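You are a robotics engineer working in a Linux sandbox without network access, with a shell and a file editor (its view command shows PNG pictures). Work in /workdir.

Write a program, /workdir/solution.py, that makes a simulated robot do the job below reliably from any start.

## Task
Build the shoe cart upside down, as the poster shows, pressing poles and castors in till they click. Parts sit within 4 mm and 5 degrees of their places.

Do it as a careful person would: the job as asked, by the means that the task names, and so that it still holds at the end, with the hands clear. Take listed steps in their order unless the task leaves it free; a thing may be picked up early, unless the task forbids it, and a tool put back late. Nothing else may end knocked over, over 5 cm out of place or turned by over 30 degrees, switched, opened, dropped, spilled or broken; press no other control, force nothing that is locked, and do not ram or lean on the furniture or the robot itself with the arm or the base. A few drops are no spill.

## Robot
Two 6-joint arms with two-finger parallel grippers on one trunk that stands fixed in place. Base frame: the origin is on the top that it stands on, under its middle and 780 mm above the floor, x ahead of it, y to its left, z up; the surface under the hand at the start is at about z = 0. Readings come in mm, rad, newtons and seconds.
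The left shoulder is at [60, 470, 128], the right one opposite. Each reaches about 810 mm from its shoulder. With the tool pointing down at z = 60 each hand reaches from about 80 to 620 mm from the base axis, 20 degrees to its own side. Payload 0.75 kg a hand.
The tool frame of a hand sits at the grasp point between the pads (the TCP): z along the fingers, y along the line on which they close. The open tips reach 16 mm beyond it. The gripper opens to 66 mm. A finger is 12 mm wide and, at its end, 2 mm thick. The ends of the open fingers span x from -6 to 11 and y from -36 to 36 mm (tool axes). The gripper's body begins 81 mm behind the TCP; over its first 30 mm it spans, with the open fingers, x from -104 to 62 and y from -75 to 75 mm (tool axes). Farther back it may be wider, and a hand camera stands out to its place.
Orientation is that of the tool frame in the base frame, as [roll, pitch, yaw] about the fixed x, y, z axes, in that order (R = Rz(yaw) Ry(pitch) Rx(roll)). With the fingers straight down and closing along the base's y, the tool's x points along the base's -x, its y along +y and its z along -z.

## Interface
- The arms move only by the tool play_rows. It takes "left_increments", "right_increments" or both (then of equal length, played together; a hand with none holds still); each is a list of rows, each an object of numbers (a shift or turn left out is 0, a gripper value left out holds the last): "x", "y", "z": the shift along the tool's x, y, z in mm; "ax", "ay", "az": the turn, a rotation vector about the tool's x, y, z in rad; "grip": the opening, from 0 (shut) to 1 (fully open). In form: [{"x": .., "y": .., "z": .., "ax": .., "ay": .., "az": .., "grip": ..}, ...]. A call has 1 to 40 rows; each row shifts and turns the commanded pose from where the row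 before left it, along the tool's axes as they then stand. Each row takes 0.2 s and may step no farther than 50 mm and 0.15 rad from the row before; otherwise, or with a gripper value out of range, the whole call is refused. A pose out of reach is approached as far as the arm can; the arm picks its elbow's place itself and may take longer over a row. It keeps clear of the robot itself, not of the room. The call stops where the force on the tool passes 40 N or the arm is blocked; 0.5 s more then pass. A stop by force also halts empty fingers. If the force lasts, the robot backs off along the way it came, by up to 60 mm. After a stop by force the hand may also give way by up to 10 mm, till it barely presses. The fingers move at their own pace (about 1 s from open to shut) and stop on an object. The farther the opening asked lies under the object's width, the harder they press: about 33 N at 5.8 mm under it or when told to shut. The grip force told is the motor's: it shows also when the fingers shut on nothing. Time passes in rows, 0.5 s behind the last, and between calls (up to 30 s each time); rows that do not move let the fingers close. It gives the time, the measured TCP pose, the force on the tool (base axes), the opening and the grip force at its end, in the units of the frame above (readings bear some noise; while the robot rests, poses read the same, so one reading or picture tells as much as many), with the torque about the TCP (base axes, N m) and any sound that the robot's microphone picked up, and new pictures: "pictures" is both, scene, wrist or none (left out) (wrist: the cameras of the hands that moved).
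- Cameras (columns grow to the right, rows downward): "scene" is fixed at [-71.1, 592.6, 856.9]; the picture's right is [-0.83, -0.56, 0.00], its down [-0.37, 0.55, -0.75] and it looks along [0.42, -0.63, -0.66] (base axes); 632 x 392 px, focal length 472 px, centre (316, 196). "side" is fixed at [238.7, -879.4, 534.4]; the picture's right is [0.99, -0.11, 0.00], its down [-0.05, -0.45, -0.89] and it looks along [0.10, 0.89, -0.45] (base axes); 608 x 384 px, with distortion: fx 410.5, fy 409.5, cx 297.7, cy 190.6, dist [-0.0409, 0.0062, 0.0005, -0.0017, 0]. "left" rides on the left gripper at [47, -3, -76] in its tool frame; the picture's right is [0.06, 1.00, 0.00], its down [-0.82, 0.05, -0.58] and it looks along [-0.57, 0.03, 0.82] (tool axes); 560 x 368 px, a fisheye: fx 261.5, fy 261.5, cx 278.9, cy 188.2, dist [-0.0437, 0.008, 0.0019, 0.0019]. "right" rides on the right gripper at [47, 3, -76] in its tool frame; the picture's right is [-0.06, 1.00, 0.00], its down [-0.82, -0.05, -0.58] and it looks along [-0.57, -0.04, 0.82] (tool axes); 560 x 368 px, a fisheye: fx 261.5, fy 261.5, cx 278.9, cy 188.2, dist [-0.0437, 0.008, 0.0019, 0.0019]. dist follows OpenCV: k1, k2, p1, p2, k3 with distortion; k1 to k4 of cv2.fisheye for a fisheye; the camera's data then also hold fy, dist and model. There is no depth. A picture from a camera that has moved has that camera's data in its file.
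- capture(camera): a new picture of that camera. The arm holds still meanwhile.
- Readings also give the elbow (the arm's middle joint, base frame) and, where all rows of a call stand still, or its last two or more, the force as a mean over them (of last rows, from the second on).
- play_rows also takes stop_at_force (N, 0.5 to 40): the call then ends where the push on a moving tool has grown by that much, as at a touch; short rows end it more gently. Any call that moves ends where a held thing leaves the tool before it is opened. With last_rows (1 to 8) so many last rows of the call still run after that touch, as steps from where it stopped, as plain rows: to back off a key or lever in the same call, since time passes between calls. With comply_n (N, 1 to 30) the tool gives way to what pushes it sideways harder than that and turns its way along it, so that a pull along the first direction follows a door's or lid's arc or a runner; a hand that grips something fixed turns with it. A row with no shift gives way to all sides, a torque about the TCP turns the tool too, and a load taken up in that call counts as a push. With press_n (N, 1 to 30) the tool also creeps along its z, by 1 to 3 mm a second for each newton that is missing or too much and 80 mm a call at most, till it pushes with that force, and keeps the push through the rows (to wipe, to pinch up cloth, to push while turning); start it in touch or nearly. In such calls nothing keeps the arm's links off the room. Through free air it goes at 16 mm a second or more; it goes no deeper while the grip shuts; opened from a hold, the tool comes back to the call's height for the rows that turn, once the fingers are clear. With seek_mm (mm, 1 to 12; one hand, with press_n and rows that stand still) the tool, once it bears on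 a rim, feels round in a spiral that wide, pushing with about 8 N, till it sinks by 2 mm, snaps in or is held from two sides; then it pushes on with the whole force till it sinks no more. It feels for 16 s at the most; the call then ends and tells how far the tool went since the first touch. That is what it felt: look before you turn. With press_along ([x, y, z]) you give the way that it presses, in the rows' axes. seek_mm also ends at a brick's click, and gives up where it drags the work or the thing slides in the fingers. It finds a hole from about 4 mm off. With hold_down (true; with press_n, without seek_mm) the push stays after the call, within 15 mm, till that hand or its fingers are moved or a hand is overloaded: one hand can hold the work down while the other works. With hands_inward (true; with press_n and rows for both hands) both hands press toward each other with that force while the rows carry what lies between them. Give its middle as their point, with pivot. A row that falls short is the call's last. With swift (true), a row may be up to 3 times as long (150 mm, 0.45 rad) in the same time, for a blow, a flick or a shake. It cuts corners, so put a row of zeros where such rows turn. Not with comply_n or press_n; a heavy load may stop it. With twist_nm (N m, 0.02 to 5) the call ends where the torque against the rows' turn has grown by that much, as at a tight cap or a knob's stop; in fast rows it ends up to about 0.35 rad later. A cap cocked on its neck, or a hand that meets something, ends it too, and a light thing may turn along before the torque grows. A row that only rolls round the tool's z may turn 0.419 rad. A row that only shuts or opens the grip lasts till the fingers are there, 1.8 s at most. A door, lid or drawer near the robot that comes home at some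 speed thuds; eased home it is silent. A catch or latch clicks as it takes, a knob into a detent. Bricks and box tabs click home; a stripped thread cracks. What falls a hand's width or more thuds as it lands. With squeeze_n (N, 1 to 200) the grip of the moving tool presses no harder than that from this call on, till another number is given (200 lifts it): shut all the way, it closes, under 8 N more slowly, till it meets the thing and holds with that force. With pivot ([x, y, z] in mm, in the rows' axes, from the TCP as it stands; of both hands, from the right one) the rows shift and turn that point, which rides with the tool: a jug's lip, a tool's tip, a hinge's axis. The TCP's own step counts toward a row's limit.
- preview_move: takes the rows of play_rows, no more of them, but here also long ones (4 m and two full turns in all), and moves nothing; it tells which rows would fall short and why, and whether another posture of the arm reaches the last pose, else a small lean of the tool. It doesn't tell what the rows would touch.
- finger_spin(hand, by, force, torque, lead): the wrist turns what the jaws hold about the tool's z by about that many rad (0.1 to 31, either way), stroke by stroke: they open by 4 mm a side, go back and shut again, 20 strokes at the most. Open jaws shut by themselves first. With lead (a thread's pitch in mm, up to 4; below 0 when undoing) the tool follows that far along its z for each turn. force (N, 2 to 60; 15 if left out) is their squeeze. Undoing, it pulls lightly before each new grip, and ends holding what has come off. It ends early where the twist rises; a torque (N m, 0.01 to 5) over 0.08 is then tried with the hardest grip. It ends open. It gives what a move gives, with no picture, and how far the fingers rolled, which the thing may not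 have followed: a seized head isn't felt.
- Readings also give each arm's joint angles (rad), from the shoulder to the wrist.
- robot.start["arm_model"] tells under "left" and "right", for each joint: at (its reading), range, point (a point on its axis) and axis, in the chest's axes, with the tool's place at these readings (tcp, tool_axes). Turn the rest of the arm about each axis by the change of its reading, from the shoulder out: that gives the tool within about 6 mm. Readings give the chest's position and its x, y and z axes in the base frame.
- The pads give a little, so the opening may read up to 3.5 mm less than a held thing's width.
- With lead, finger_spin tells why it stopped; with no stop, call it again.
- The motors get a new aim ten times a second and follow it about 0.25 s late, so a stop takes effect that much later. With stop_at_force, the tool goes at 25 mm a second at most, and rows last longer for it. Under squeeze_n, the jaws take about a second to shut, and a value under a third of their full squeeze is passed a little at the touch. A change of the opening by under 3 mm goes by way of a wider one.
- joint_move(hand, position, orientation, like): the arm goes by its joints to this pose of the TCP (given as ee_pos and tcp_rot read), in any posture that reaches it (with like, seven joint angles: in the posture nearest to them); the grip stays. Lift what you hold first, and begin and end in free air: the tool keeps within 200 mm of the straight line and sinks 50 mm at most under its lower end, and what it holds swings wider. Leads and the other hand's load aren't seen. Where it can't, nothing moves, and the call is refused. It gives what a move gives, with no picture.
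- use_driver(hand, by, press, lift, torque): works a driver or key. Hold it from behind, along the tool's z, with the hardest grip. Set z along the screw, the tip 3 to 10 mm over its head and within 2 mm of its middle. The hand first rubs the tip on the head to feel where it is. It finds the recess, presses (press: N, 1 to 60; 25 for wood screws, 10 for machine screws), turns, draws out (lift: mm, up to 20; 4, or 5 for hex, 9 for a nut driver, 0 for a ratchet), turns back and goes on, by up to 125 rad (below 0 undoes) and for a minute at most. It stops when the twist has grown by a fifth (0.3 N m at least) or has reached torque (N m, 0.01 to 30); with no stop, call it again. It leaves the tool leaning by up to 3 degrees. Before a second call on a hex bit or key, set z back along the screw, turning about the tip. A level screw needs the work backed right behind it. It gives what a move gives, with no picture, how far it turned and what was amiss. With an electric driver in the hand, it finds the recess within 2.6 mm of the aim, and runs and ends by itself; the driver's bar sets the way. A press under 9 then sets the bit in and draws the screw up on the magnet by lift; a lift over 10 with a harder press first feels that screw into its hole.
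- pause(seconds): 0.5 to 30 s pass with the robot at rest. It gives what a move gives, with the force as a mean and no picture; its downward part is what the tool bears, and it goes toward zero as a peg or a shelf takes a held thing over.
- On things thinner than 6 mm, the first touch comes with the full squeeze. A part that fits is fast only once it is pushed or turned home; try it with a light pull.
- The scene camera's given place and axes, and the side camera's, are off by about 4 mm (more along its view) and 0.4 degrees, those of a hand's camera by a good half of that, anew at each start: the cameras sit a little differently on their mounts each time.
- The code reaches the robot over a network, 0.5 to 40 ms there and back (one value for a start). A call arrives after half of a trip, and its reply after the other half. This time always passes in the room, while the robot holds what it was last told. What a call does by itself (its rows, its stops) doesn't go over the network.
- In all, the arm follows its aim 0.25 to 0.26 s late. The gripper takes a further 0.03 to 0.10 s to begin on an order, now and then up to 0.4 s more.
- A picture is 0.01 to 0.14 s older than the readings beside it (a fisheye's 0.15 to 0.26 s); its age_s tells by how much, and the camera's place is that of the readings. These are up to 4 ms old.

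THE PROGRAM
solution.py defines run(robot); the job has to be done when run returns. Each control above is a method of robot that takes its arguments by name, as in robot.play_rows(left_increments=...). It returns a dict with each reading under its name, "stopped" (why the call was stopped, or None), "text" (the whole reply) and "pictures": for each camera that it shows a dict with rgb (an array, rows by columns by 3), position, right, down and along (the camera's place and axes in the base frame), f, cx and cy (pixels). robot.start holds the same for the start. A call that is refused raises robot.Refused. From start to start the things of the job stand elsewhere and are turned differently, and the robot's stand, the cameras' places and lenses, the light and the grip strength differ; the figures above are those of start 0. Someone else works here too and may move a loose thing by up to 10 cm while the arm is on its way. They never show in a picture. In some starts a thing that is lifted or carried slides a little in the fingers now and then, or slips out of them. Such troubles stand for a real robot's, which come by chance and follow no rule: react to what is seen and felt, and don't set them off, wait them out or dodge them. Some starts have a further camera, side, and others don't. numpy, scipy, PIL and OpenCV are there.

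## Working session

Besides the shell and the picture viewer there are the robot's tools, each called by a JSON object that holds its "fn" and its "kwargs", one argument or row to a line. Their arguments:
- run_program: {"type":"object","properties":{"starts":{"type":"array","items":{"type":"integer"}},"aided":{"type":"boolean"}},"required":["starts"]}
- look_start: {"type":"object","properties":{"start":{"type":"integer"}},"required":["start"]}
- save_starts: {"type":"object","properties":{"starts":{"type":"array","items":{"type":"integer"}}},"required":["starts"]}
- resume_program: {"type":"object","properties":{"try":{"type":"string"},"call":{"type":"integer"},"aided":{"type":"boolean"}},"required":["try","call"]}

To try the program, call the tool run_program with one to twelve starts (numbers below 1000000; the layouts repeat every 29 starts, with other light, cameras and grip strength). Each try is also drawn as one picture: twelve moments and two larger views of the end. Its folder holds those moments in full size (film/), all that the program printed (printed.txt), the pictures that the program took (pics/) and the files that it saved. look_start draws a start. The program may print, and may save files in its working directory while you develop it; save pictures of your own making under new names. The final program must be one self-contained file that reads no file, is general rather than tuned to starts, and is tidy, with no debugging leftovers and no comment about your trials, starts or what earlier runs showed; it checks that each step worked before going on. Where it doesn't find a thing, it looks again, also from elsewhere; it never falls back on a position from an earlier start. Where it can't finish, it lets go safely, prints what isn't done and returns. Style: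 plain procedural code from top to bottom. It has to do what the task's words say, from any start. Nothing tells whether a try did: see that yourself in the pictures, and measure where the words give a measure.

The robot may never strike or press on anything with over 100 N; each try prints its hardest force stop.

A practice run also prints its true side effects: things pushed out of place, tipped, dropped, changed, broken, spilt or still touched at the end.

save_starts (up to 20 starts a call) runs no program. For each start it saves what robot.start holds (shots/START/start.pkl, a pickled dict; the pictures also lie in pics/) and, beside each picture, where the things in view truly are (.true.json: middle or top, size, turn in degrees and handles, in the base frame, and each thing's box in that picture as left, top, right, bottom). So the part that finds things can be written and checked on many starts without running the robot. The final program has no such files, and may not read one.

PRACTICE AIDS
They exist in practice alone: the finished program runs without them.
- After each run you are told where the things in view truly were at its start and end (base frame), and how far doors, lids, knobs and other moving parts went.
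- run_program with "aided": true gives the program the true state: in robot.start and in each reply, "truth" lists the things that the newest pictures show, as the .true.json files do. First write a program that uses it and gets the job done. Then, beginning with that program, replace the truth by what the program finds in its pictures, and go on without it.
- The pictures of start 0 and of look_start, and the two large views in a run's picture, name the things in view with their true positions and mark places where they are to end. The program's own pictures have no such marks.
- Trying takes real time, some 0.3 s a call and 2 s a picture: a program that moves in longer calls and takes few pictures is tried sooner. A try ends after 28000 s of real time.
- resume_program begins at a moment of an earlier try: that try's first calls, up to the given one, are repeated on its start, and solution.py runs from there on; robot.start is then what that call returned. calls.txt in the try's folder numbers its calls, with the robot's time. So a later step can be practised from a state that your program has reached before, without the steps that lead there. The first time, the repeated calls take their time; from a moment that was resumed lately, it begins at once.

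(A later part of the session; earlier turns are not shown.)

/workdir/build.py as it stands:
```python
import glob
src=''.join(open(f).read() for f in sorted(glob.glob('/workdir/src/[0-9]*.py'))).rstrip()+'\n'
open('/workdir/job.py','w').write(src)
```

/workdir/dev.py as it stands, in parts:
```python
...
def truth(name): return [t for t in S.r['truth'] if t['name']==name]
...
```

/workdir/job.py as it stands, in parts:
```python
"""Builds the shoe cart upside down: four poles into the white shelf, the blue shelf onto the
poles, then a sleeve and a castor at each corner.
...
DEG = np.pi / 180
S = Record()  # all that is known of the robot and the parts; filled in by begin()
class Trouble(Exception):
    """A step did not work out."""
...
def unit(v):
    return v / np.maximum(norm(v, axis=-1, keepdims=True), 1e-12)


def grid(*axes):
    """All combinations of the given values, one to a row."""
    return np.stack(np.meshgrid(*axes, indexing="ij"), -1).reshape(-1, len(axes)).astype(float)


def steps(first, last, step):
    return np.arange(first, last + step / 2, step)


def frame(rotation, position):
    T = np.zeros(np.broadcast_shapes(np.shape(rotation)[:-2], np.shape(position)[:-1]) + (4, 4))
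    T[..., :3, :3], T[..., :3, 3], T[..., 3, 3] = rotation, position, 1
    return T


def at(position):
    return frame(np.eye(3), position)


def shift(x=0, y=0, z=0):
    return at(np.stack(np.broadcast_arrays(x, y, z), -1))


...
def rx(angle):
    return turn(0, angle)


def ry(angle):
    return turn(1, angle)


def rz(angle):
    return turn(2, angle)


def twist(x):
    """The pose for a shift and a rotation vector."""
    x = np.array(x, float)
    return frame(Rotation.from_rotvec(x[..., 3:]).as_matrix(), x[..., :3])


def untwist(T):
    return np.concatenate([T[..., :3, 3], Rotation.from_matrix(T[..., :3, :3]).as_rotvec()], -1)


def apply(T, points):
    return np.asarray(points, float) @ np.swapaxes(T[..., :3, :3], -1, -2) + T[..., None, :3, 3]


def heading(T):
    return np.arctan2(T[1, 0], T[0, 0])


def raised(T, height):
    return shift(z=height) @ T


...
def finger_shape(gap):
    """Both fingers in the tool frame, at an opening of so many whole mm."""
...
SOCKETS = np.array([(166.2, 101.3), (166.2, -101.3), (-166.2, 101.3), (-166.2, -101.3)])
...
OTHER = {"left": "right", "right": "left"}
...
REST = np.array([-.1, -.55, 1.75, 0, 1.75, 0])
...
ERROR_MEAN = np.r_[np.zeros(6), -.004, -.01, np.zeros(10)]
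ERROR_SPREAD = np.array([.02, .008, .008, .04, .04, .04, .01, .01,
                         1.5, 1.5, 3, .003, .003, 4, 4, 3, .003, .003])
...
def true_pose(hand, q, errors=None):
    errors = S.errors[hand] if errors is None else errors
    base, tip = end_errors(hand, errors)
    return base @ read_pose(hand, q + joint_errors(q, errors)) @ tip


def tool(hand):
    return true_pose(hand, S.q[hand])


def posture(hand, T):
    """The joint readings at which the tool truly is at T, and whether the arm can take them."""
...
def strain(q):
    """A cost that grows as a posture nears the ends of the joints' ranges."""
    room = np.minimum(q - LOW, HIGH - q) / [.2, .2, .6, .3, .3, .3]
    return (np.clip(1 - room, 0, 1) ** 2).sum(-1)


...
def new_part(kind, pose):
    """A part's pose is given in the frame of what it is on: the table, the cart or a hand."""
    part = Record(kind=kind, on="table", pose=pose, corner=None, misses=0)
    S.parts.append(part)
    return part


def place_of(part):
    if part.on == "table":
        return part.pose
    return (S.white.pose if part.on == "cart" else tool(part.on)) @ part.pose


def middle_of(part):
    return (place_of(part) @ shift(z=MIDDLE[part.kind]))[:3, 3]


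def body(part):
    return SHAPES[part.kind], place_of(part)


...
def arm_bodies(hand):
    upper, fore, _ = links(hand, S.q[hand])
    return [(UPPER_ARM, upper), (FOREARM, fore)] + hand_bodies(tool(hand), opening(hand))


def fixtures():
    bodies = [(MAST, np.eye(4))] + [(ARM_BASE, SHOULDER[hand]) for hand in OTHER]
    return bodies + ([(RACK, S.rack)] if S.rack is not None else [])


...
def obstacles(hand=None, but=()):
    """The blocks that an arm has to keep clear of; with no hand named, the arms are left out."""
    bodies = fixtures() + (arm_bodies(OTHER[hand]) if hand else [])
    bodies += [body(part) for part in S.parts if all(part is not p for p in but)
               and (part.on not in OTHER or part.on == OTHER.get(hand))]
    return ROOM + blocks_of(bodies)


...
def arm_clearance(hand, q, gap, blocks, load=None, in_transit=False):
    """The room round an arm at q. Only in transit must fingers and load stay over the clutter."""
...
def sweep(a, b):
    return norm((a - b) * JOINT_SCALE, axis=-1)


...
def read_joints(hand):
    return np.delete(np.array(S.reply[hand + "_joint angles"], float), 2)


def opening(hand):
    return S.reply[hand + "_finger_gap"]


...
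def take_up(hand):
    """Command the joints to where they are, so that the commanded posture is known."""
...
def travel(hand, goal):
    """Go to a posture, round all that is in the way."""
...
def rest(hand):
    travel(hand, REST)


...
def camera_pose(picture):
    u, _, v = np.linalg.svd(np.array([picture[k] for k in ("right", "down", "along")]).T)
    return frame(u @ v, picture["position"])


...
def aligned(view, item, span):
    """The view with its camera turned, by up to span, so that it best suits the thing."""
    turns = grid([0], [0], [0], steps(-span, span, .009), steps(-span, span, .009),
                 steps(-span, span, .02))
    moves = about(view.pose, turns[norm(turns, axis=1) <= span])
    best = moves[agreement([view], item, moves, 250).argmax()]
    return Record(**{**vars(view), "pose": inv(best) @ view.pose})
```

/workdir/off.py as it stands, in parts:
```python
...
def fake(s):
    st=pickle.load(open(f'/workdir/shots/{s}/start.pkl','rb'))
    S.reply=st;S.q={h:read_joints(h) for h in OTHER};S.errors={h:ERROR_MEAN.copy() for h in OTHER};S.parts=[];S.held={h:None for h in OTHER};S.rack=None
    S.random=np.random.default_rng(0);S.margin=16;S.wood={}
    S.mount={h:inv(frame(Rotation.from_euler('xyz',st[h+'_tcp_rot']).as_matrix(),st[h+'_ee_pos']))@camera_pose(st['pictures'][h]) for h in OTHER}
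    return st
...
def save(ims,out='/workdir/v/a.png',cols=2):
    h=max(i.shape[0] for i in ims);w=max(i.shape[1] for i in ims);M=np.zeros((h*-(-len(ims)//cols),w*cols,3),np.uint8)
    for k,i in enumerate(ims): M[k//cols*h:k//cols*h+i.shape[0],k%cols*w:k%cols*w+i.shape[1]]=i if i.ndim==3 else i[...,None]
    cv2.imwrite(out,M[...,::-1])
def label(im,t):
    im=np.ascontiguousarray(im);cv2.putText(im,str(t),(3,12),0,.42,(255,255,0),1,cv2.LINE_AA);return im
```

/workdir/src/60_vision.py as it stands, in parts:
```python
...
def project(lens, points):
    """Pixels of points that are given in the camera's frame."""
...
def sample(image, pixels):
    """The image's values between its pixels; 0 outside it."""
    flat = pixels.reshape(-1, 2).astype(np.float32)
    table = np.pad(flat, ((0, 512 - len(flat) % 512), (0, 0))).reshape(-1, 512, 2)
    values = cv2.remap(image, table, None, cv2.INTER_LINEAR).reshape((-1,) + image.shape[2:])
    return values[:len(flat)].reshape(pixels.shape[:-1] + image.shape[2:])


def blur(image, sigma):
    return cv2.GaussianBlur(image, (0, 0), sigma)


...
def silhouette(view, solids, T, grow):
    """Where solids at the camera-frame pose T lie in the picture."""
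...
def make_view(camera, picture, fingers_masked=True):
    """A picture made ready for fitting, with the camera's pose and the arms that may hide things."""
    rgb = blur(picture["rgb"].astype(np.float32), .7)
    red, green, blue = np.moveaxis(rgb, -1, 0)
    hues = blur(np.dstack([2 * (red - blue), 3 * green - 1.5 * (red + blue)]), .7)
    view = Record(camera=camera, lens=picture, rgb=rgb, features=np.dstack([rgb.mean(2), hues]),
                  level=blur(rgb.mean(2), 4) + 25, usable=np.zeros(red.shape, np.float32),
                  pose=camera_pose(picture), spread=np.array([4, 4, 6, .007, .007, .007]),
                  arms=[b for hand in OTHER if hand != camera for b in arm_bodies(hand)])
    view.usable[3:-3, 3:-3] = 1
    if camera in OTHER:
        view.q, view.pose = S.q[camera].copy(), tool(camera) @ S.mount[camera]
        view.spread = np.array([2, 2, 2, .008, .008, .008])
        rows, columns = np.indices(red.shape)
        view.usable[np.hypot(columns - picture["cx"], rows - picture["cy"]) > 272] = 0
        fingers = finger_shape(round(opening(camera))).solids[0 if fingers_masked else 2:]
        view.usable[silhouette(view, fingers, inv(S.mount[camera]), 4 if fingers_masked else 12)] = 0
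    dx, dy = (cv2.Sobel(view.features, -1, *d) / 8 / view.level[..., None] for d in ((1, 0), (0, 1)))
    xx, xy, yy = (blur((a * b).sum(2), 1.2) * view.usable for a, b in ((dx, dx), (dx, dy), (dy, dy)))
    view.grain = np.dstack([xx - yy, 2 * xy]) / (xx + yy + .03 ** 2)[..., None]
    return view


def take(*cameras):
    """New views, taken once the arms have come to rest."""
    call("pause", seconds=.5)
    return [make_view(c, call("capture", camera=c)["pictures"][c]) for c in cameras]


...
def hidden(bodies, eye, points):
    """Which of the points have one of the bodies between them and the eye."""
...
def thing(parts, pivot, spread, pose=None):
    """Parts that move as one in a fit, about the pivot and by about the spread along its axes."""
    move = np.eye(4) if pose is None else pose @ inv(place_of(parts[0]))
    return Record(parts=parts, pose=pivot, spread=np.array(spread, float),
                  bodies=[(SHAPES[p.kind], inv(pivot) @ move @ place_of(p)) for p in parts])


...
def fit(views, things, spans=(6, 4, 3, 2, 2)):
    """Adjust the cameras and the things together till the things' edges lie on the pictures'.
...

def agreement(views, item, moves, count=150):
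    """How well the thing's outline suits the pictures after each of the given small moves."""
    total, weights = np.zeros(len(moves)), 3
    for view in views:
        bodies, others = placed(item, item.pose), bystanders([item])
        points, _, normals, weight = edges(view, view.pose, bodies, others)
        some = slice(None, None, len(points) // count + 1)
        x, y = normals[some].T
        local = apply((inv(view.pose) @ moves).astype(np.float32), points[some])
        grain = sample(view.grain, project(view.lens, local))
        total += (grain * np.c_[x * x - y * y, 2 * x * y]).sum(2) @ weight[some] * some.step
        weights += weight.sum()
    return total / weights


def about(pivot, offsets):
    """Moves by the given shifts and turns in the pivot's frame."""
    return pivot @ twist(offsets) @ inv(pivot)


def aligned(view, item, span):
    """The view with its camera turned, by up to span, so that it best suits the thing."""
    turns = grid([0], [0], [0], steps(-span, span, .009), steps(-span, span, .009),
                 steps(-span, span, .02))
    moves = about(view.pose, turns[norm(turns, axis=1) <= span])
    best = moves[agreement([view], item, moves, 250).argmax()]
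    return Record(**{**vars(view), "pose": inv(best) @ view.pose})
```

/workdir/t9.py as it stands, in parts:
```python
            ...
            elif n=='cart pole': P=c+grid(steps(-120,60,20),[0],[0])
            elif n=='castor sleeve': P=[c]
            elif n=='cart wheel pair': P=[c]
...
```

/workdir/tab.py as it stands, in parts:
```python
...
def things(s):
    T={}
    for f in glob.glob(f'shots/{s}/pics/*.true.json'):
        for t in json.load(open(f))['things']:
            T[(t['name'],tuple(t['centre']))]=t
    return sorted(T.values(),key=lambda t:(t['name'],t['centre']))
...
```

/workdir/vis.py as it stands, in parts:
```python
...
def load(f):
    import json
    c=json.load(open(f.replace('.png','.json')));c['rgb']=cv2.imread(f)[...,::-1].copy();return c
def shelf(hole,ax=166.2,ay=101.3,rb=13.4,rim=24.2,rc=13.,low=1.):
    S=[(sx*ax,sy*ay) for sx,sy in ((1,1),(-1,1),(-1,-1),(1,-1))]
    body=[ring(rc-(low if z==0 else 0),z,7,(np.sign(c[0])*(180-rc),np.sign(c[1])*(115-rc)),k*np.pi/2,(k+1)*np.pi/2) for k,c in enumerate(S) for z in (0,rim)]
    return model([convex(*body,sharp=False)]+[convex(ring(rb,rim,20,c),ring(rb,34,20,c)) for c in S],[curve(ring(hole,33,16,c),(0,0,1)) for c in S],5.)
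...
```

```bash
cd /workdir/src
python - <<'E'
s=open('60_vision.py').read()
s=s.replace('''    view.grain = np.dstack([xx - yy, 2 * xy]) / (xx + yy + .03 ** 2)[..., None]
''','''    view.grain = np.dstack([xx - yy, 2 * xy]) / (xx + yy + .03 ** 2)[..., None]
''')
s=s.replace('def agreement(views, item, moves, count=150):','def agreement(views, item, moves, softness=.1, count=120):')
s=s.replace('grain = sample(view.grain, project(view.lens, local))','grain = sample(blur(view.grain, softness), project(view.lens, local))')
s=s.replace('agreement([view], item, moves, 250)','agreement([view], item, moves, count=250)')
s+='''def search(views, item, company=(), seeds=3):
    """The best fit of a thing that may lie off by its whole spread, along with other things."""
    offsets = np.zeros((1, 6))
    for scale, softness in ((1, 3), (.35, 1.5), (.12, .1)):
        parents = offsets[np.arange(1000) % len(offsets)]
        tries = np.vstack([offsets, parents + S.random.normal(size=(1000, 6)) * item.spread * scale])
        merit = agreement(views, item, about(item.pose, tries), softness)
        merit -= .002 * ((tries / item.spread) ** 2).sum(1)
        offsets = []
        while len(offsets) < 12 and merit.max() > -np.inf:
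            offsets.append(tries[merit.argmax()])
            merit[norm((tries - offsets[-1]) / item.spread, axis=1) < scale + .2] = -np.inf
        offsets = np.array(offsets)
    starts = [item] + [Record(**{**vars(item), "pose": item.pose @ twist(x)}) for x in offsets[:seeds]]
    return max((fit(views, [start, *company]) for start in starts), key=lambda f: f.scores.sum())


# ---------------------------------------------------------------- choosing where to look from

def look_at(hand, point, distance, elevations=(50, 90), unlike=(), novelty=None):
    """Bring a hand's camera to where it sees the point, from another side than the given eyes."""
    n, draw = 4000, S.random.uniform
    lengths = distance * draw(.85, 1.5, n)
    T = (at(point) @ rz(draw(-np.pi, np.pi, n)) @ ry(np.pi / 2 + draw(*elevations, n) * DEG)
         @ shift(z=-lengths) @ rz(draw(-np.pi, np.pi, n)) @ rx(draw(-12, 12, n) * DEG)
         @ ry(draw(35, 48, n) * DEG) @ at(-S.mount[hand][:3, 3]))
    q, possible = posture(hand, T)
    eyes = (T @ S.mount[hand])[:, :3, 3]
    cost = 2.5 * lengths / distance + .5 * strain(q) + sweep(q, S.q[hand]) / 900
    for eye in unlike:
        cost += 3 * (unit(eyes - point) @ unit(eye - point)) ** 2
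    cost += novelty(q) if novelty else 0
    best = np.flatnonzero(possible)[cost[possible].argsort()][:400]
    if len(best):
        room = arm_clearance(hand, q[best], opening(hand), obstacles(hand), S.held[hand], True)
        best = best[room > S.margin]
    if len(best):
        screens = fixtures() + arm_bodies(OTHER[hand])
        screens += [body(p) for p in S.parts if norm(middle_of(p) - point) > 30]
        probes = point + 11 * np.vstack([np.eye(3)[:2], -np.eye(3)[:2], [0, 0, 0]])
        cost = cost[best[:25]] + [3 * hidden(screens, eyes[k], probes).mean() for k in best[:25]]
        best = best[cost.argsort()]
    for k in best[:3]:
        try:
            travel(hand, q[k])
            return take(hand)[0]
        except Trouble as trouble:
            print("looking from elsewhere:", trouble)
    return None


'''
open('60_vision.py','w').write(s)
E
cat > 70_find.py <<'E'
# ---------------------------------------------------------------- finding things by colour

# For each kind: its brightness and redness against the table's wood (as logarithms), by how much
# these vary, and how it looks from above as it lies: height, half length, half width, margin.
COLOUR = {"white shelf": (.68, -.49, .2, .11), "blue shelf": (.55, -.82, .3, .14),
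          "pole": (.05, -.47, .25, .12), "sleeve": (-1.1, -.42, .35, .2),
          "castor": (.4, -.27, .3, .09)}
FOOTPRINT = {"white shelf": (24, 180, 115, 15), "blue shelf": (24, 180, 115, 15),
             "pole": (24, 130, 7, 12), "sleeve": (15, 11, 11, 14), "castor": (25, 18, 18, 18)}
CELL = 3
TABLE_X, TABLE_Y = steps(21, 750, CELL), steps(-621, 621, CELL)


def tints(view):
    logs = np.log(view.rgb + 8)
    return np.dstack([logs.mean(2), logs[..., 0] - logs[..., 2]])


def open_area(view):
    """The picture's parts that show neither an arm nor its rim."""
    masks = [silhouette(view, form.solids, inv(view.pose) @ T, 2) for form, T in view.arms]
    return view.usable * ~np.any(masks, 0)


def learn_wood(view):
    """Note how the table's wood looks to this camera."""
    pixels = project(view.lens, apply(inv(view.pose), grid(TABLE_X[30:-10:4], TABLE_Y[::4], [0])))
    values = sample(tints(view), pixels)[sample(open_area(view), pixels) > .9]
    S.wood[view.camera] = np.median(values[values[:, 1] >= np.percentile(values[:, 1], 60)], 0)


def likeness(view, kind):
    """How much each pixel has the colour of that kind of part, from 0 to 1."""
    colour = np.float32(COLOUR[kind])
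    off = (tints(view) - S.wood[view.camera] - colour[:2]) / colour[2:]
    return np.exp(-.25 * (off ** 2).sum(2) ** 1.5)


def spots(kind, views, count):
    """Places, with a heading, where the table seen from above has a patch like that kind of part."""
    height, length, width, margin = FOOTPRINT[kind]
    points = grid(TABLE_X, TABLE_Y, [height]).reshape(len(TABLE_X), len(TABLE_Y), 3)
    total, weights = 0, 1e-9
    for view in views:
        pixels = project(view.lens, apply(inv(view.pose), points))
        rays = points - view.pose[:3, 3]
        weight = sample(open_area(view), pixels) * (view.lens["f"] * rays[..., 2] / (rays ** 2).sum(2)) ** 4
        total, weights = total + weight * sample(likeness(view, kind), pixels), weights + weight
    plan = np.float32((total + 3e-10) / weights)
    side = CELL * steps(-1, 1, 1 / int((np.hypot(length, width) + margin) / CELL))
    side *= len(side) // 2
    headings = steps(-90, 88, 2) * DEG if length > width else [0]
    responses = []
    for yaw in headings:
        x, y, _ = np.abs(apply(rz(-yaw), grid(side, side, [0]))).T.reshape(3, len(side), -1)
        out = np.maximum(x - length, y - width) if length > width else np.hypot(x, y) - width
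        inside, around = out <= 0, (out > margin / 3) & (out < margin)
        kernel = inside / inside.sum() - around / around.sum()
        responses.append(cv2.filter2D(plan, -1, kernel, borderType=cv2.BORDER_CONSTANT))
    response, best = np.max(responses, 0), np.argmax(responses, 0)
    result = []
    while len(result) < count and response.max() > .12:
        cell = np.unravel_index(response.argmax(), response.shape)
        result.append(at(points[cell]) @ rz(headings[best[cell]]))
        x, y, _ = np.moveaxis(np.abs(apply(inv(result[-1]), points)), -1, 0)
        response[(x < length + margin) & (y < width + margin)] = 0
    return result


def find_shelf(shelf, views):
    """Find a shelf that lies on the table, level or with a side resting on something."""
    fits = []
    for spot in spots(shelf.kind, views, 2):
        for lift in (0, 14):
            pose = raised(spot, lift - spot[2, 3])
            spread = (8, 8, 1 + lift / 3, .005 + lift / 200, .005 + lift / 300, .03)
            fits.append(search(views, thing([shelf], pose, spread, pose), seeds=2))
    best = max(fits, key=lambda f: f.scores[0] - f.places[0][2, 3] / 300, default=None)
    if best and best.scores[0] > .35:
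        shelf.pose = best.places[0]
        return True
    return False


E
cd ..; cat > t10.py <<'E'
from off import *
import sys
ims=[]
for s in map(int,sys.argv[1:]) if sys.argv[1:] else range(40):
    st=fake(s);T=tab.things(s);t0=time.time();S.command={}
    v=make_view('scene',st['pictures']['scene']);learn_wood(v);v.spread=v.spread*.01
    out=[]
    for kind in ('blue shelf','white shelf'):
        p=new_part(kind,shift(z=-500));ok=find_shelf(p,[v]);t=[t for t in T if t['name']==kind.replace(' ',' cart ')][0]
        f=fit([v],[thing([p],p.pose,[.1]*3+[.001]*3)],(2,))
        out+=[ok,middle_of(p)-t['centre'],round(np.degrees(heading(p.pose))-t['yaw'],1),round(np.degrees(np.arccos(p.pose[2,2])),1),t['tilt'],f.tally.ravel().round()]
    print(s,*out,round(time.time()-t0,1))
    ims.append(label(draw(v,[[body(p)] for p in S.parts],scale=1),s))
if sys.argv[1:]: save(ims,cols=3)
E
python t10.py
```

```text
0 True [ 1.42  5.28 -0.87] 0.0 0.2 0 [74. 89.] True [ 1.42  6.17 -0.12] 0.0 0.0 0 [119. 160.] 1.7
1 True [-3.73 -8.96  0.38] -0.2 0.1 0 [ 73. 104.] True [-5.02 -8.19  2.54] -0.4 0.6 0 [126. 174.] 1.6
2 True [ 1.8  -5.   15.39] 0.2 1.8 0 [39. 62.] True [ 4.9  -5.14 -0.4 ] 0.1 0.1 0 [43. 61.] 1.5
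3 True [  4.49 -10.16   1.41] 0.0 0.3 0 [ 91. 119.] True [71.58 47.8  -0.13] -89.8 0.0 0 [32. 48.] 1.5
4 True [ 0.69 -1.08  0.62] 0.0 6.3 7 [ 83. 113.] False [-382. -113. -500.] 2.0 0.0 0 [ 9. 80.] 1.5
5 True [-8.46 -2.02 -0.22] -0.1 0.1 0 [52. 80.] True [-9.52  4.03  0.19] -0.1 0.1 0 [52. 68.] 1.5
6 True [ 5.72 -4.59  0.17] 0.1 0.1 0 [105. 135.] True [ 4.81 -7.72  5.87] 0.3 4.1 0 [ 87. 125.] 1.5
7 True [ -1.58 -12.32  -0.32] -0.4 0.1 0 [39. 67.] True [-3.32 -1.7  -0.04] -0.6 0.0 0 [ 74. 105.] 1.5
8 True [ 4.95  2.72 -0.67] 0.1 0.3 0 [ 96. 127.] True [ 4.85 -0.48  2.61] 0.3 4.4 0 [ 85. 125.] 1.6
9 True [-2.87 -0.2  -0.06] 0.3 0.0 0 [ 81. 108.] True [-1.81 -2.88  7.26] 0.1 4.6 0 [ 84. 124.] 1.6
10 True [-6.23  3.98 11.37] -0.2 5.7 0 [ 73. 105.] True [-4.31  4.68 -0.78] 0.1 0.0 0 [ 84. 124.] 1.5
11 True [3.21 5.71 0.05] 0.3 0.2 0 [61. 91.] True [3.94 6.02 0.31] 0.5 0.0 0 [48. 61.] 1.5
12 True [-1.47 -2.   10.19] 0.7 6.5 0 [53. 87.] True [ 1.23 -5.14  3.89] 0.5 3.6 2 [ 84. 129.] 1.6
13 True [-0.94 -6.14 -2.73] -0.1 0.4 0 [ 73. 117.] True [-0.64 -5.33 -0.91] -0.2 0.3 0 [ 73. 104.] 1.6
14 True [3.93 3.07 0.4 ] 0.4 0.1 0 [74. 92.] True [5.89 1.9  0.27] 0.6 0.2 0 [ 92. 146.] 1.6
15 True [14.25 31.39 -0.1 ] 0.3 0.0 0 [28. 38.] True [15.52  1.53  0.04] -1.3 0.0 0 [33. 60.] 1.5
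16 True [2.71 5.83 9.35] -0.6 6.9 0 [56. 72.] True [-1.04  8.27  0.08] 0.4 0.2 0 [ 91. 142.] 1.6
17 True [-3.88  3.76  0.13] -0.1 0.2 0 [71. 85.] True [-3.3   4.03  0.34] 0.0 0.0 0 [127. 172.] 1.5
18 True [-9.84  1.02  4.  ] 0.1 6.2 0 [63. 77.] True [-11.03   0.59   3.85] 0.2 6.0 0 [ 85. 124.] 1.5
19 True [-5.77 12.93 -0.04] -1.2 0.0 0 [34. 50.] True [-7.49  6.08  8.6 ] 0.2 0.5 0 [ 86. 122.] 1.5
20 True [ 3.26  6.84 -0.08] -0.6 0.0 0 [76. 98.] True [-1.12  4.59  6.77] -0.3 5.1 0 [ 85. 126.] 1.5
21 True [10.97  0.25 -1.35] 0.3 6.8 7 [77. 99.] True [10.45  0.76  0.81] -0.4 0.3 0 [67. 88.] 1.5
22 True [0.3  2.9  0.39] 0.3 0.2 0 [101. 132.] True [ 3.52 -3.77 -3.11] 0.8 0.3 2 [100. 143.] 1.6
23 True [ 9.84 -3.72  0.06] 1.9 0.2 0 [25. 60.] True [  9.47 -18.74   0.09] 0.0 0.2 0 [41. 57.] 1.5
24 True [ 1.95 -2.79  4.08] 0.2 4.2 0 [68. 84.] True [ 2.08 -1.43 -0.07] 0.5 0.6 0 [130. 175.] 1.5
25 True [ -7.37 -13.95  13.4 ] -1.6 4.3 0 [56. 82.] True [-6.51 -9.78 -0.6 ] -0.2 0.2 0 [61. 86.] 1.5
26 True [ 2.9   8.86 -0.39] 1.0 0.2 0 [ 83. 109.] True [ 3.83  8.82 -0.88] 0.6 0.2 0 [ 85. 127.] 1.5
27 True [-8.82  7.32 12.48] -1.0 7.4 0 [64. 79.] True [-13.52   8.48  -0.1 ] -0.3 0.2 0 [ 90. 134.] 1.5
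28 True [-23.03  10.42  15.69] -1.0 7.7 0 [49. 75.] True [12.28 12.32  4.09] -0.4 1.4 0 [ 86. 126.] 1.5
29 True [ 6.54 -0.7  12.72] -0.1 5.8 0 [66. 81.] True [10.57 -1.87 -0.02] -0.7 0.1 0 [ 82. 126.] 1.5
30 True [  4.52 -10.92  13.05] -0.3 5.3 0 [ 77. 108.] False [-385.   -5. -500.] 0.0 0.0 0 [ 9. 57.] 1.5
31 True [-11.68   3.89  -0.66] 0.1 0.5 0 [70. 86.] True [-8.59  1.3  -6.37] -0.0 0.6 0 [120. 165.] 1.5
32 True [  3.21 -11.91  12.22] -1.0 6.2 0 [60. 77.] True [  1.09 -12.37   0.12] -0.6 0.3 0 [ 75. 128.] 1.5
33 False [-455. -290. -514.] 9.0 0.0 7 [ 2. 49.] True [-0.94 -9.64  4.99] 0.8 3.3 0 [58. 77.] 1.5
34 False [-385. -320. -500.] 0.0 0.0 0 [ 17. 115.] True [3.38 9.45 6.5 ] 0.0 6.3 0 [ 82. 125.] 1.5
35 True [9.93 6.24 0.32] -0.3 0.1 0 [58. 75.] True [9.63 6.16 0.56] -0.3 0.2 0 [107. 147.] 1.5
36 True [-6.67 -9.51  6.03] -0.5 6.2 0 [67. 90.] True [-8.31 -5.08 -0.88] -0.3 0.1 0 [ 86. 121.] 1.5
37 True [ 5.55  9.99 10.9 ] 0.3 1.7 0 [72. 86.] True [7.75 9.3  7.48] 0.2 0.3 0 [109. 144.] 1.5
38 True [ 6.6   1.82 -0.81] 0.1 0.1 0 [69. 86.] True [ 6.91  1.77 -0.07] 0.1 0.0 0 [105. 145.] 1.5
39 True [ 4.92  1.81 -0.23] 0.3 0.1 0 [81. 98.] True [ 6.63  1.25 -0.17] 0.4 0.3 0 [100. 144.] 1.5
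```

```bash
cd /workdir/src
python - <<'E'
s=open('70_find.py').read()
i=s.index('def find_shelf')
s=s[:i]+'''def held_still(view):
    return Record(**{**vars(view), "spread": view.spread / 50})


def find_shelf(shelf, views, tilted):
    """Find a shelf on the table. Only several views can tell whether it rests on something."""
    fits = []
    for spot in spots(shelf.kind, views, 2):
        for lift in (0, 14) if tilted else (0,):
            pose = raised(spot, lift - spot[2, 3])
            spread = (8, 8, 1 + lift / 3, .005 + lift / 200, .005 + lift / 300, .03)
            fits.append(search(views, thing([shelf], pose, spread, pose)))
    best = max(fits, key=lambda f: f.tally[..., 0].sum(), default=None)
    if not best or best.scores[0] < .35:
        return False
    shelf.pose = best.places[0]
    return True


'''
open('70_find.py','w').write(s)
E
cat > 75_calibrate.py <<'E'
# ---------------------------------------------------------------- calibration

def measure_mount(hand):
    """Find where the hand's camera really sits, from how it sees the open fingers."""
    view = make_view(hand, S.reply["pictures"][hand], fingers_masked=False)
    tips = []
    for x, y in ((0, 0), (2, 0), (-2, 0), (0, 2), (0, -2)):
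        fingers = Record(parts=[], pose=tool(hand) @ shift(x, y), spread=np.repeat([1.5, 1e-4], 3),
                         bodies=[(finger_shape(round(opening(hand))), np.eye(4))])
        tips.append(fit([held_still(view)], [fingers], (5, 4, 3, 2, 2)))
    best = max(tips, key=lambda f: f.scores[0])
    S.mount[hand] = inv(best.poses[0]) @ best.cameras[0]


def sighting(view, shelf, doubt):
    """The shelf's pose as a hand's camera sees it, and how to weigh errors of that; or None."""
    view.pose = true_pose(view.camera, view.q) @ S.mount[view.camera]
    item = thing([shelf], shelf.pose, np.repeat([15, .05], 3))
    found = fit([held_still(aligned(view, item, doubt))], [item], (10, 8, 6, 4, 3, 2, 2))
    if found.scores[0] < .55 or found.tally[0, 0, 0] < 35:
        return None
    covariance = 6 * found.covariance[6:, 6:] + np.diag(np.repeat([1.3, .004], 3) ** 2)
    return Record(view=view, shelf=shelf, seen=inv(found.cameras[0]) @ found.places[0],
                  weights=np.linalg.cholesky(inv(covariance)).T)


def solve_arms(sightings, guesses):
    """The arms' errors and the shelves' poses that best explain the sightings."""
    shelves = [S.white, S.blue]
    corners = np.c_[SOCKETS, np.zeros(4)]
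    spread = np.r_[ERROR_SPREAD, ERROR_SPREAD, np.tile([7, 7, 15, .1, .1, .02], 2)]
    joints = np.array([s.view.q for s in sightings])
    left = np.array([s.view.camera == "left" for s in sightings])[:, None, None]
    which = [int(s.shelf is S.blue) for s in sightings]
    seen, weights = (np.array([vars(s)[k] for s in sightings]) for k in ("seen", "weights"))

    def unpack(x):
        x = x * spread
        return (dict(left=ERROR_MEAN + x[:18], right=ERROR_MEAN + x[18:36]),
                np.array(guesses) @ twist(x[36:].reshape(2, 6)))

    def misfit(x):
        errors, poses = unpack(x)
        cameras = np.where(left, *[true_pose(h, joints, errors[h]) @ S.mount[h] for h in OTHER])
        off = np.einsum("nij,nj->ni", weights, untwist(inv(cameras @ seen) @ poses[which]))
        off /= (1 + (off ** 2).sum(1, keepdims=True) / 30) ** .35
        heights = np.sort(apply(poses, corners)[..., 2], axis=1)
        heights[:, 2:] /= (1 + heights[:, 2:] ** 2) ** .45  # one side may rest on something
        return np.r_[x, off.ravel(), heights.ravel()]

    S.errors, poses = unpack(least_squares(misfit, 0 * spread, max_nfev=12).x)
    for shelf, pose in zip(shelves, poses):
        shelf.pose = pose


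def find_shelves():
    """Find both shelves roughly in the fixed camera's picture, with the arms out of its way."""
    for hand, aside in (("left", -1), ("right", -.6)):
        travel(hand, REST + [aside, 0, 0, 0, 0, 0])
    for camera in [c for c in ("scene", "side", "scene") if c in S.cameras]:
        view = take(camera)[0]
        learn_wood(view)
        if all(find_shelf(shelf, [held_still(view)], False) for shelf in (S.blue, S.white)):
            return
    raise Trouble("the shelves were not found")


def calibrate():
    """Let each arm look at the shelves from many postures, to learn how its readings err."""
    guesses, views, sightings = [S.white.pose, S.blue.pose], [], []
    for hand in ("right", "left"):
        used = []
        point = middle_of(S.white) + (middle_of(S.blue) - middle_of(S.white)) * (.1, .4)[hand == "left"]

        def novelty(q):
            nearest = np.min([norm((q - p) * [1, 1, 1, 1, 1.5, .6], axis=1) for p in used], 0)
            return sweep(q, S.q[hand]) / 3000 - 2.5 * nearest.clip(0, 1.6)

        for _ in range(12):
            S.margin = 45 if len(used) < 2 else 28
            view = look_at(hand, point, 330, (25, 85) if used else (45, 70),
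                           novelty=novelty if used else None)
            found = view and sighting(view, S.white, .14 if len(used) < 3 else .09)
            if found:
                used.append(view.q)
                views.append(view)
                sightings.append(found)
                solve_arms(sightings, guesses)
            if len(used) == 7:
                break
        else:
            raise Trouble(f"the {hand} arm could not be calibrated")
        rest(hand)
        view = next(v for v in views if v.camera == hand)
        view.pose = true_pose(hand, view.q) @ S.mount[hand]
        learn_wood(view)
    for view in views:
        view.pose = true_pose(view.camera, view.q) @ S.mount[view.camera]
    if not find_shelf(S.blue, views[-7:], True):
        raise Trouble("the blue shelf was lost from sight")
    guesses[1] = S.blue.pose
    sightings = [sighting(view, shelf, .02) for view in views for shelf in (S.white, S.blue)]
    solve_arms([s for s in sightings if s], guesses)
    S.margin = 18


E
cat > 95_job.py <<'E'
# ---------------------------------------------------------------- the job

def begin(robot):
    S.robot, S.reply, S.cameras = robot, robot.start, list(robot.start["pictures"])
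    S.random, S.clicks, S.margin = np.random.default_rng(0), 0, 30
    S.parts, S.rack, S.wood, S.command, S.trim, S.mount = [], None, {}, {}, {}, {}
    S.q = {hand: read_joints(hand) for hand in OTHER}
    S.errors = {hand: ERROR_MEAN for hand in OTHER}
    S.held = {hand: None for hand in OTHER}
    for hand in OTHER:
        read = frame(Rotation.from_euler("xyz", S.reply[hand + "_tcp_rot"]).as_matrix(),
                     S.reply[hand + "_ee_pos"])
        S.mount[hand] = inv(read) @ camera_pose(S.reply["pictures"][hand])
        measure_mount(hand)
    for hand in OTHER:
        take_up(hand)
    S.white, S.blue = (new_part(kind, shift(z=-500)) for kind in ("white shelf", "blue shelf"))
E
cd ..
cat > hooks.py <<'E'
"""dev only: wraps job.py's functions with logging, keeps views, checkpoints"""
import os;os.environ['OMP_NUM_THREADS']='1'
import sys,faulthandler,pickle,time,traceback,functools
sys.path.insert(0,'/workdir')
import build,job
from job import *
np.set_printoptions(suppress=True,linewidth=200,precision=2)
H=Record(calls=0,t0=time.time(),views=0,truth={},depth=0)
def log(*a): print('[%d %ds]'%(H.calls,time.time()-H.t0)+' '*H.depth,*[np.round(x,1) if isinstance(x,np.ndarray) else round(x,2) if isinstance(x,float) else x for x in a])
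def wrap(name,after=None,before=None):
    f=getattr(job,name)
    @functools.wraps(f)
    def g(*a,**k):
        if before: before(*a,**k)
        r=f(*a,**k)
        if after: after(r,*a,**k)
        return r
    setattr(job,name,g)
def on_call(r,control,**k):
    H.calls+=1
    for t in r.get('truth') or []: H.truth[(t['name'],tuple(t['centre']))]=t
    H.last_truth=r.get('truth') or getattr(H,'last_truth',None)
    if 'heard' in r['text']: log('HEARD',[l for l in r['text'].split('\n') if 'heard' in l])
    if r.get('stopped'): log('STOPPED',r['stopped'])
SHAPE_NAMES={}
def slim(v):
    return dict(camera=v.camera,lens=v.lens,pose=v.pose,q=dict(S.q),gaps={h:opening(h) for h in OTHER},errors=dict(S.errors),mount=dict(S.mount),wood=dict(S.wood),rack=S.rack,
                parts=[(p.kind,p.on,place_of(p)) for p in S.parts],truth=getattr(H,'last_truth',None),call=H.calls)
def on_view(v,*a,**k):
    v.n=H.views=H.views+1;os.makedirs('views',exist_ok=True);pickle.dump(slim(v),open('views/%03d.pkl'%v.n,'wb'))
def checkpoint(name=None):
    d={k:v for k,v in vars(S).items() if k not in('robot',)};d['reply']={k:v for k,v in S.reply.items() if k not in('pictures',)}
    name='state_%d.pkl'%H.calls;pickle.dump((d,H.calls,H.views),open(name,'wb'));log('CHECKPOINT',name)
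def restore(robot,path):
    d,H.calls,H.views=pickle.load(open('/workdir/runs/'+path,'rb'));vars(S).update(d);S.robot=robot;S.reply={**S.reply,**robot.start}
def start(limit=900):
    faulthandler.dump_traceback_later(limit,exit=True,file=open('watchdog.txt','w'));sys.stdout=open('out.txt','w',buffering=1)
    wrap('call',on_call);wrap('make_view',on_view)
def truths(name): return [t for t in H.truth.values() if t['name']==name]
def guarded(f):
    try: f()
    except Exception: traceback.print_exc(file=sys.stdout);print('FAILED',file=sys.stderr)
    log('end')
E
cat > solution.py <<'E'
import sys;sys.path.insert(0,'/workdir')
from hooks import *
def run(robot):
    start(600)
    wrap('sighting',lambda r,v,s,d:log('sight',v.n,v.camera,s.kind,np.degrees(v.q),r and untwist(inv(v.pose@r.seen)@s.pose)*[1,1,1,57,57,57]) if d>.05 or not r else None)
    wrap('route',lambda r,*a:log('route',r and len(r)) if not r or len(r)>1 else None)
    def go():
        for t in robot.start['truth']: H.truth[(t['name'],tuple(t['centre']))]=t
        job.begin(robot);job.find_shelves();log(middle_of(S.white),middle_of(S.blue));job.calibrate()
        for p in (S.white,S.blue):
            t=truths(p.kind.replace(' ',' cart '))[0];log(p.kind,middle_of(p)-t['centre'],np.degrees(heading(p.pose))-t['yaw'],np.degrees(np.arccos(p.pose[2,2])),t['tilt'])
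        for h in OTHER: log(h,np.degrees(S.errors[h][:6]),S.errors[h][8:11],S.errors[h][13:16])
        checkpoint()
        for x,y in ((180,-330),(380,-330),(600,-330),(620,-130),(400,-130),(190,-100)):
            v=job.look_at('right',np.array([x,y,15.]),250,(55,90));log('survey',v and v.n)
        ts=truths('castor')+truths('castor sleeve');ts.sort(key=lambda t:t['centre'][0]);done=[]
        for t in ts:
            p=np.array(t['centre'],float)
            if t['name']!='castor' and any(norm(p-d)<60 for d in done): continue
            done.append(p);eyes=[]
            for k in range(2):
                v=job.look_at('right',p,150,(40,90),eyes);log('close',t['name'],p,v and v.n,v and v.pose[:3,3]-p)
                if v: eyes.append(v.pose[:3,3])
    guarded(go)
E
python - <<'E'
from off import *
st=fake(0);S.command={};
class R: start=st;Refused=KeyError
job.take_up=lambda h:None
t=time.time();begin(R);print(time.time()-t,S.mount)
for h in OTHER: print(tool(h)[:3,3],true_pose(h,REST)[:3,3],posture(h,tool(h)),S.q[h])
S.trim={h:np.zeros(6) for h in OTHER}
job.follow=lambda h,p,pace:(print('path',np.degrees(p)),S.q.__setitem__(h,p[-1]))
job.take=lambda h:[None]
for i in range(3):
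    t=time.time();look_at('right',np.array([385,0,20.]),330,(25,85));print(time.time()-t)
E
```

```text
0.14027833938598633 {'left': array([[  0.06,  -0.82,  -0.57,  48.36],
       [  1.  ,   0.05,   0.03,  -2.41],
       [  0.  ,  -0.58,   0.82, -75.07],
       [  0.  ,   0.  ,   0.  ,   1.  ]]), 'right': array([[ -0.06,  -0.82,  -0.57,  44.55],
       [  1.  ,  -0.05,  -0.04,   2.62],
       [  0.  ,  -0.58,   0.82, -75.81],
       [  0.  ,   0.  ,   0.  ,   1.  ]])}
[300.54 470.1  327.88] [271.04 491.17 329.27] (array([-0.  , -0.34,  1.58,  0.  ,  1.9 , -0.  ]), np.True_) [-0.   -0.34  1.58  0.    1.9  -0.01]
[ 326.77 -442.19  323.94] [ 271.04 -491.17  329.27] (array([ 0.11, -0.25,  1.52, -0.  ,  1.88,  0.11]), np.True_) [ 0.11 -0.25  1.52 -0.    1.88  0.11]
path [[ 30.27  13.75 101.32  42.83  72.62 -29.49]]
0.018135786056518555
path [[ 27.16  16.74 104.65  51.99  82.6  -22.96]]
0.017466306686401367
path [[ 22.95  20.81 101.74  68.55  84.84  -1.45]]
0.017889022827148438
```

{"fn": "run_program", "kwargs": {
  "starts": [0,4],
  "aided": true
}}

```text
start 0: the program ran to its end; ended at 7 s after 6 calls; force stops 0; side effects: none; picture: runs/020_start0/film.png
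truly, at the start (base frame, mm): white cart shelf middle [385.0, 5.0, 17.0], turned 0.0 degrees; blue cart shelf middle [385.0, 270.0, 17.0], turned 0.0 degrees; castor sleeve middle [315.0, -223.0, 25.0], turned 162.0 degrees; castor sleeve middle [177.0, -271.0, 11.0], turned 90.0 degrees; castor sleeve middle [597.0, -322.0, 11.0], turned 113.0 degrees; castor sleeve middle [576.0, -291.0, 11.0], turned 171.0 degrees; cart pole middle [385.0, -273.0, 28.0], turned -90.0 degrees; castor middle [269.0, -173.0, 35.0], turned -90.0 degrees; cart pole middle [385.0, -313.0, 28.0], turned -90.0 degrees; castor middle [189.0, -200.0, 21.0], turned 178.0 degrees; cart pole middle [385.0, -353.0, 28.0], turned -90.0 degrees; castor middle [591.0, -206.0, 8.0], turned 172.0 degrees; cart pole middle [385.0, -393.0, 28.0], turned -90.0 degrees; castor middle [442.0, -174.0, 33.0], turned 19.0 degrees; lid of the brown polish middle [280.0, -480.0, 16.0], turned -80.0 degrees; sponge middle [290.0, 500.0, 16.0]
truly, at the end (base frame, mm): white cart shelf middle [385.0, 5.0, 17.0], turned 0.0 degrees; blue cart shelf middle [385.0, 270.0, 17.0], turned 0.0 degrees; castor sleeve middle [315.0, -223.0, 25.0], turned 162.0 degrees; castor sleeve middle [177.0, -271.0, 11.0], turned 90.0 degrees; castor sleeve middle [597.0, -322.0, 11.0], turned 113.0 degrees; castor sleeve middle [576.0, -291.0, 11.0], turned 171.0 degrees; cart pole middle [385.0, -273.0, 28.0], turned -90.0 degrees; castor middle [269.0, -173.0, 35.0], turned -90.0 degrees; cart pole middle [385.0, -313.0, 28.0], turned -90.0 degrees; castor middle [189.0, -200.0, 21.0], turned 178.0 degrees; cart pole middle [385.0, -353.0, 28.0], turned -90.0 degrees; castor middle [591.0, -206.0, 8.0], turned 172.0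 degrees; cart pole middle [385.0, -393.0, 28.0], turned -90.0 degrees; castor middle [442.0, -174.0, 33.0], turned 19.0 degrees; lid of the black polish middle [330.0, -580.0, 16.0], turned -115.0 degrees; tin of black shoe polish middle [330.0, -580.0, 8.0], turned -115.0 degrees
FAILED

start 4: the program ran to its end; ended at 8 s after 6 calls; force stops 0; side effects: none; picture: runs/020_start4/film.png
truly, at the start (base frame, mm): white cart shelf middle [382.0, 113.0, 17.0], turned -2.0 degrees; blue cart shelf middle [455.0, 290.0, 31.0], turned -9.0 degrees; castor sleeve middle [210.0, -25.0, 11.0], turned -170.0 degrees; castor sleeve middle [308.0, -133.0, 25.0], turned 55.0 degrees; castor sleeve middle [381.0, -136.0, 25.0], turned 38.0 degrees; castor sleeve middle [594.0, -137.0, 17.0], turned -150.0 degrees; cart pole middle [385.0, -174.0, 28.0], turned -90.0 degrees; castor middle [164.0, -99.0, 8.0], turned 99.0 degrees; cart pole middle [385.0, -214.0, 28.0], turned -90.0 degrees; castor middle [512.0, -39.0, 26.0], turned 90.0 degrees; cart pole middle [385.0, -254.0, 28.0], turned -90.0 degrees; castor middle [480.0, -133.0, 16.0], turned -89.0 degrees; cart pole middle [385.0, -294.0, 28.0], turned -90.0 degrees; castor middle [576.0, -30.0, 18.0], turned 52.0 degrees; cart parts board middle [385.0, -179.0, 14.0], turned -90.0 degrees; sponge middle [290.0, 600.0, 16.0]
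truly, at the end (base frame, mm): white cart shelf middle [382.0, 113.0, 17.0], turned -2.0 degrees; blue cart shelf middle [455.0, 290.0, 31.0], turned -9.0 degrees; castor sleeve middle [210.0, -25.0, 11.0], turned -170.0 degrees; castor sleeve middle [308.0, -133.0, 25.0], turned 55.0 degrees; castor sleeve middle [381.0, -136.0, 25.0], turned 38.0 degrees; castor sleeve middle [594.0, -137.0, 17.0], turned -150.0 degrees; cart pole middle [385.0, -174.0, 28.0], turned -90.0 degrees; castor middle [164.0, -99.0, 8.0], turned 99.0 degrees; cart pole middle [385.0, -214.0, 28.0], turned -90.0 degrees; castor middle [512.0, -39.0, 26.0], turned 90.0 degrees; cart pole middle [385.0, -254.0, 28.0], turned -90.0 degrees; castor middle [480.0, -133.0, 16.0], turned -89.0 degrees; cart pole middle [385.0, -294.0, 28.0], turned -90.0 degrees; castor middle [576.0, -30.0, 18.0], turned 52.0 degrees; sponge middle [290.0, 600.0, 16.0]; lid of the black polish middle [330.0, -480.0, 16.0], turned -115.0 degrees
FAILED
```

```bash
cd /workdir; ls runs | tail -3; cat runs/02*_start0/out.txt | cut -c1-170; cat runs/02*_start4/out.txt | cut -c1-170 | head -40
```

```text
019_start0
020_start0
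020_start4
[6 10s] [386.8  10.6  16. ] [386.  275.8  16.9]
Traceback (most recent call last):
  File "/workdir/hooks.py", line 41, in guarded
    try: f()
         ~^^
  File "solution.py", line 9, in go
    job.begin(robot);job.find_shelves();log(middle_of(S.white),middle_of(S.blue));job.calibrate()
                                                                                  ~~~~~~~~~~~~~^^
  File "/workdir/job.py", line 1056, in calibrate
    raise Trouble(f"the {hand} arm could not be calibrated")
job.Trouble: the right arm could not be calibrated
[6 10s] end
[6 12s] [381.9 110.8  16.9] [458.6 284.5  18.4]
Traceback (most recent call last):
  File "/workdir/hooks.py", line 41, in guarded
    try: f()
         ~^^
  File "solution.py", line 9, in go
    job.begin(robot);job.find_shelves();log(middle_of(S.white),middle_of(S.blue));job.calibrate()
                                                                                  ~~~~~~~~~~~~~^^
  File "/workdir/job.py", line 1056, in calibrate
    raise Trouble(f"the {hand} arm could not be calibrated")
job.Trouble: the right arm could not be calibrated
[6 12s] end
```

```bash
cd /workdir; sed -i 's/S.margin = 45 if len(used) < 2 else 28/S.margin = 38 if len(used) < 2 else 26/' src/75_calibrate.py; wc -l src/*
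```

```text
  107 src/10_geometry.py
  130 src/20_shapes.py
  107 src/30_arm.py
  145 src/40_paths.py
  106 src/50_motion.py
  281 src/60_vision.py
   88 src/70_find.py
  106 src/75_calibrate.py
   17 src/95_job.py
 1087 total
```

{"fn": "run_program", "kwargs": {
  "starts": [0,4],
  "aided": true
}}

```text
start 0: the program ran to its end; ended at 171 s after 113 calls; force stops 0; side effects: none; picture: runs/021_start0/film.png
truly, at the start (base frame, mm): white cart shelf middle [385.0, 5.0, 17.0], turned 0.0 degrees; blue cart shelf middle [385.0, 270.0, 17.0], turned 0.0 degrees; castor sleeve middle [315.0, -223.0, 25.0], turned 162.0 degrees; castor sleeve middle [177.0, -271.0, 11.0], turned 90.0 degrees; castor sleeve middle [597.0, -322.0, 11.0], turned 113.0 degrees; castor sleeve middle [576.0, -291.0, 11.0], turned 171.0 degrees; cart pole middle [385.0, -273.0, 28.0], turned -90.0 degrees; castor middle [269.0, -173.0, 35.0], turned -90.0 degrees; cart pole middle [385.0, -313.0, 28.0], turned -90.0 degrees; castor middle [189.0, -200.0, 21.0], turned 178.0 degrees; cart pole middle [385.0, -353.0, 28.0], turned -90.0 degrees; castor middle [591.0, -206.0, 8.0], turned 172.0 degrees; cart pole middle [385.0, -393.0, 28.0], turned -90.0 degrees; castor middle [442.0, -174.0, 33.0], turned 19.0 degrees; lid of the brown polish middle [280.0, -480.0, 16.0], turned -80.0 degrees; sponge middle [290.0, 500.0, 16.0]
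truly, at the end (base frame, mm): white cart shelf middle [385.0, 5.0, 17.0], turned 0.0 degrees; blue cart shelf middle [385.0, 270.0, 17.0], turned 0.0 degrees; castor sleeve middle [315.0, -223.0, 25.0], turned 162.0 degrees; castor sleeve middle [177.0, -271.0, 11.0], turned 90.0 degrees; castor sleeve middle [597.0, -322.0, 11.0], turned 113.0 degrees; castor sleeve middle [576.0, -291.0, 11.0], turned 171.0 degrees; cart pole middle [385.0, -273.0, 28.0], turned -90.0 degrees; castor middle [268.0, -180.0, 35.0], turned -123.0 degrees; cart pole middle [385.0, -313.0, 28.0], turned -90.0 degrees; castor middle [189.0, -200.0, 21.0], turned 178.0 degrees; cart pole middle [385.0, -353.0, 28.0], turned -90.0 degrees; castor middle [591.0, -206.0, 8.0], turned 172.0 degrees; cart pole middle [385.0, -393.0, 28.0], turned -90.0 degrees; castor middle [443.0, -174.0, 33.0], turned 19.0 degrees; shoe horn middle [650.0, -220.0, 8.0], turned 7.0 degrees; third cart wheel pair middle [588.0, -224.0, 23.0], turned to 44.0 degrees (shut 0.0, open 360.0)
truly, parts that move: first cart wheel pair turns from 0 (shut) to 360 (open) degrees: -0 at the start, -33.7 to -0 on the way, -33.7 at the end; fourth cart wheel pair turns from 0 (shut) to 360 (open) degrees: -1.2 at the start, -1.2 to -1.2 on the way, -1.2 at the end; second cart wheel pair turns from 0 (shut) to 360 (open) degrees: 0.8 at the start, 0.8 to 0.8 on the way, 0.8 at the end; third cart wheel pair turns from 0 (shut) to 360 (open) degrees: 44 at the start, 44 to 44 on the way, 44 at the end

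start 4: the program ran to its end; ended at 53 s after 42 calls; force stops 0; side effects: none; picture: runs/021_start4/film.png
truly, at the start (base frame, mm): white cart shelf middle [382.0, 113.0, 17.0], turned -2.0 degrees; blue cart shelf middle [455.0, 290.0, 31.0], turned -9.0 degrees; castor sleeve middle [210.0, -25.0, 11.0], turned -170.0 degrees; castor sleeve middle [308.0, -133.0, 25.0], turned 55.0 degrees; castor sleeve middle [381.0, -136.0, 25.0], turned 38.0 degrees; castor sleeve middle [594.0, -137.0, 17.0], turned -150.0 degrees; cart pole middle [385.0, -174.0, 28.0], turned -90.0 degrees; castor middle [164.0, -99.0, 8.0], turned 99.0 degrees; cart pole middle [385.0, -214.0, 28.0], turned -90.0 degrees; castor middle [512.0, -39.0, 26.0], turned 90.0 degrees; cart pole middle [385.0, -254.0, 28.0], turned -90.0 degrees; castor middle [480.0, -133.0, 16.0], turned -89.0 degrees; cart pole middle [385.0, -294.0, 28.0], turned -90.0 degrees; castor middle [576.0, -30.0, 18.0], turned 52.0 degrees; cart parts board middle [385.0, -179.0, 14.0], turned -90.0 degrees; sponge middle [290.0, 600.0, 16.0]
truly, at the end (base frame, mm): white cart shelf middle [382.0, 113.0, 17.0], turned -2.0 degrees; blue cart shelf middle [455.0, 290.0, 31.0], turned -9.0 degrees; castor sleeve middle [210.0, -25.0, 11.0], turned -170.0 degrees; castor sleeve middle [308.0, -133.0, 25.0], turned 55.0 degrees; castor sleeve middle [381.0, -136.0, 25.0], turned 38.0 degrees; castor sleeve middle [594.0, -137.0, 17.0], turned -150.0 degrees; cart pole middle [385.0, -174.0, 28.0], turned -90.0 degrees; castor middle [164.0, -99.0, 8.0], turned 99.0 degrees; cart pole middle [385.0, -214.0, 28.0], turned -90.0 degrees; castor middle [512.0, -39.0, 26.0], turned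 90.0 degrees; cart pole middle [385.0, -254.0, 28.0], turned -90.0 degrees; castor middle [480.0, -133.0, 16.0], turned -89.0 degrees; cart pole middle [385.0, -294.0, 28.0], turned -90.0 degrees; castor middle [576.0, -30.0, 18.0], turned 52.0 degrees; first cart wheel pair middle [145.0, -102.0, 23.0], turned to 7.9 degrees (shut 0.0, open 360.0); cart parts board middle [385.0, -179.0, 14.0], turned -90.0 degrees
truly, parts that move: second cart wheel pair turns from 0 (shut) to 360 (open) degrees: 6.5 at the start, 6.5 to 6.5 on the way, 6.5 at the end; first cart wheel pair turns from 0 (shut) to 360 (open) degrees: 7.9 at the start, 7.9 to 7.9 on the way, 7.9 at the end; third cart wheel pair turns from 0 (shut) to 360 (open) degrees: -0.5 at the start, -0.5 to -0.5 on the way, -0.5 at the end
FAILED
```

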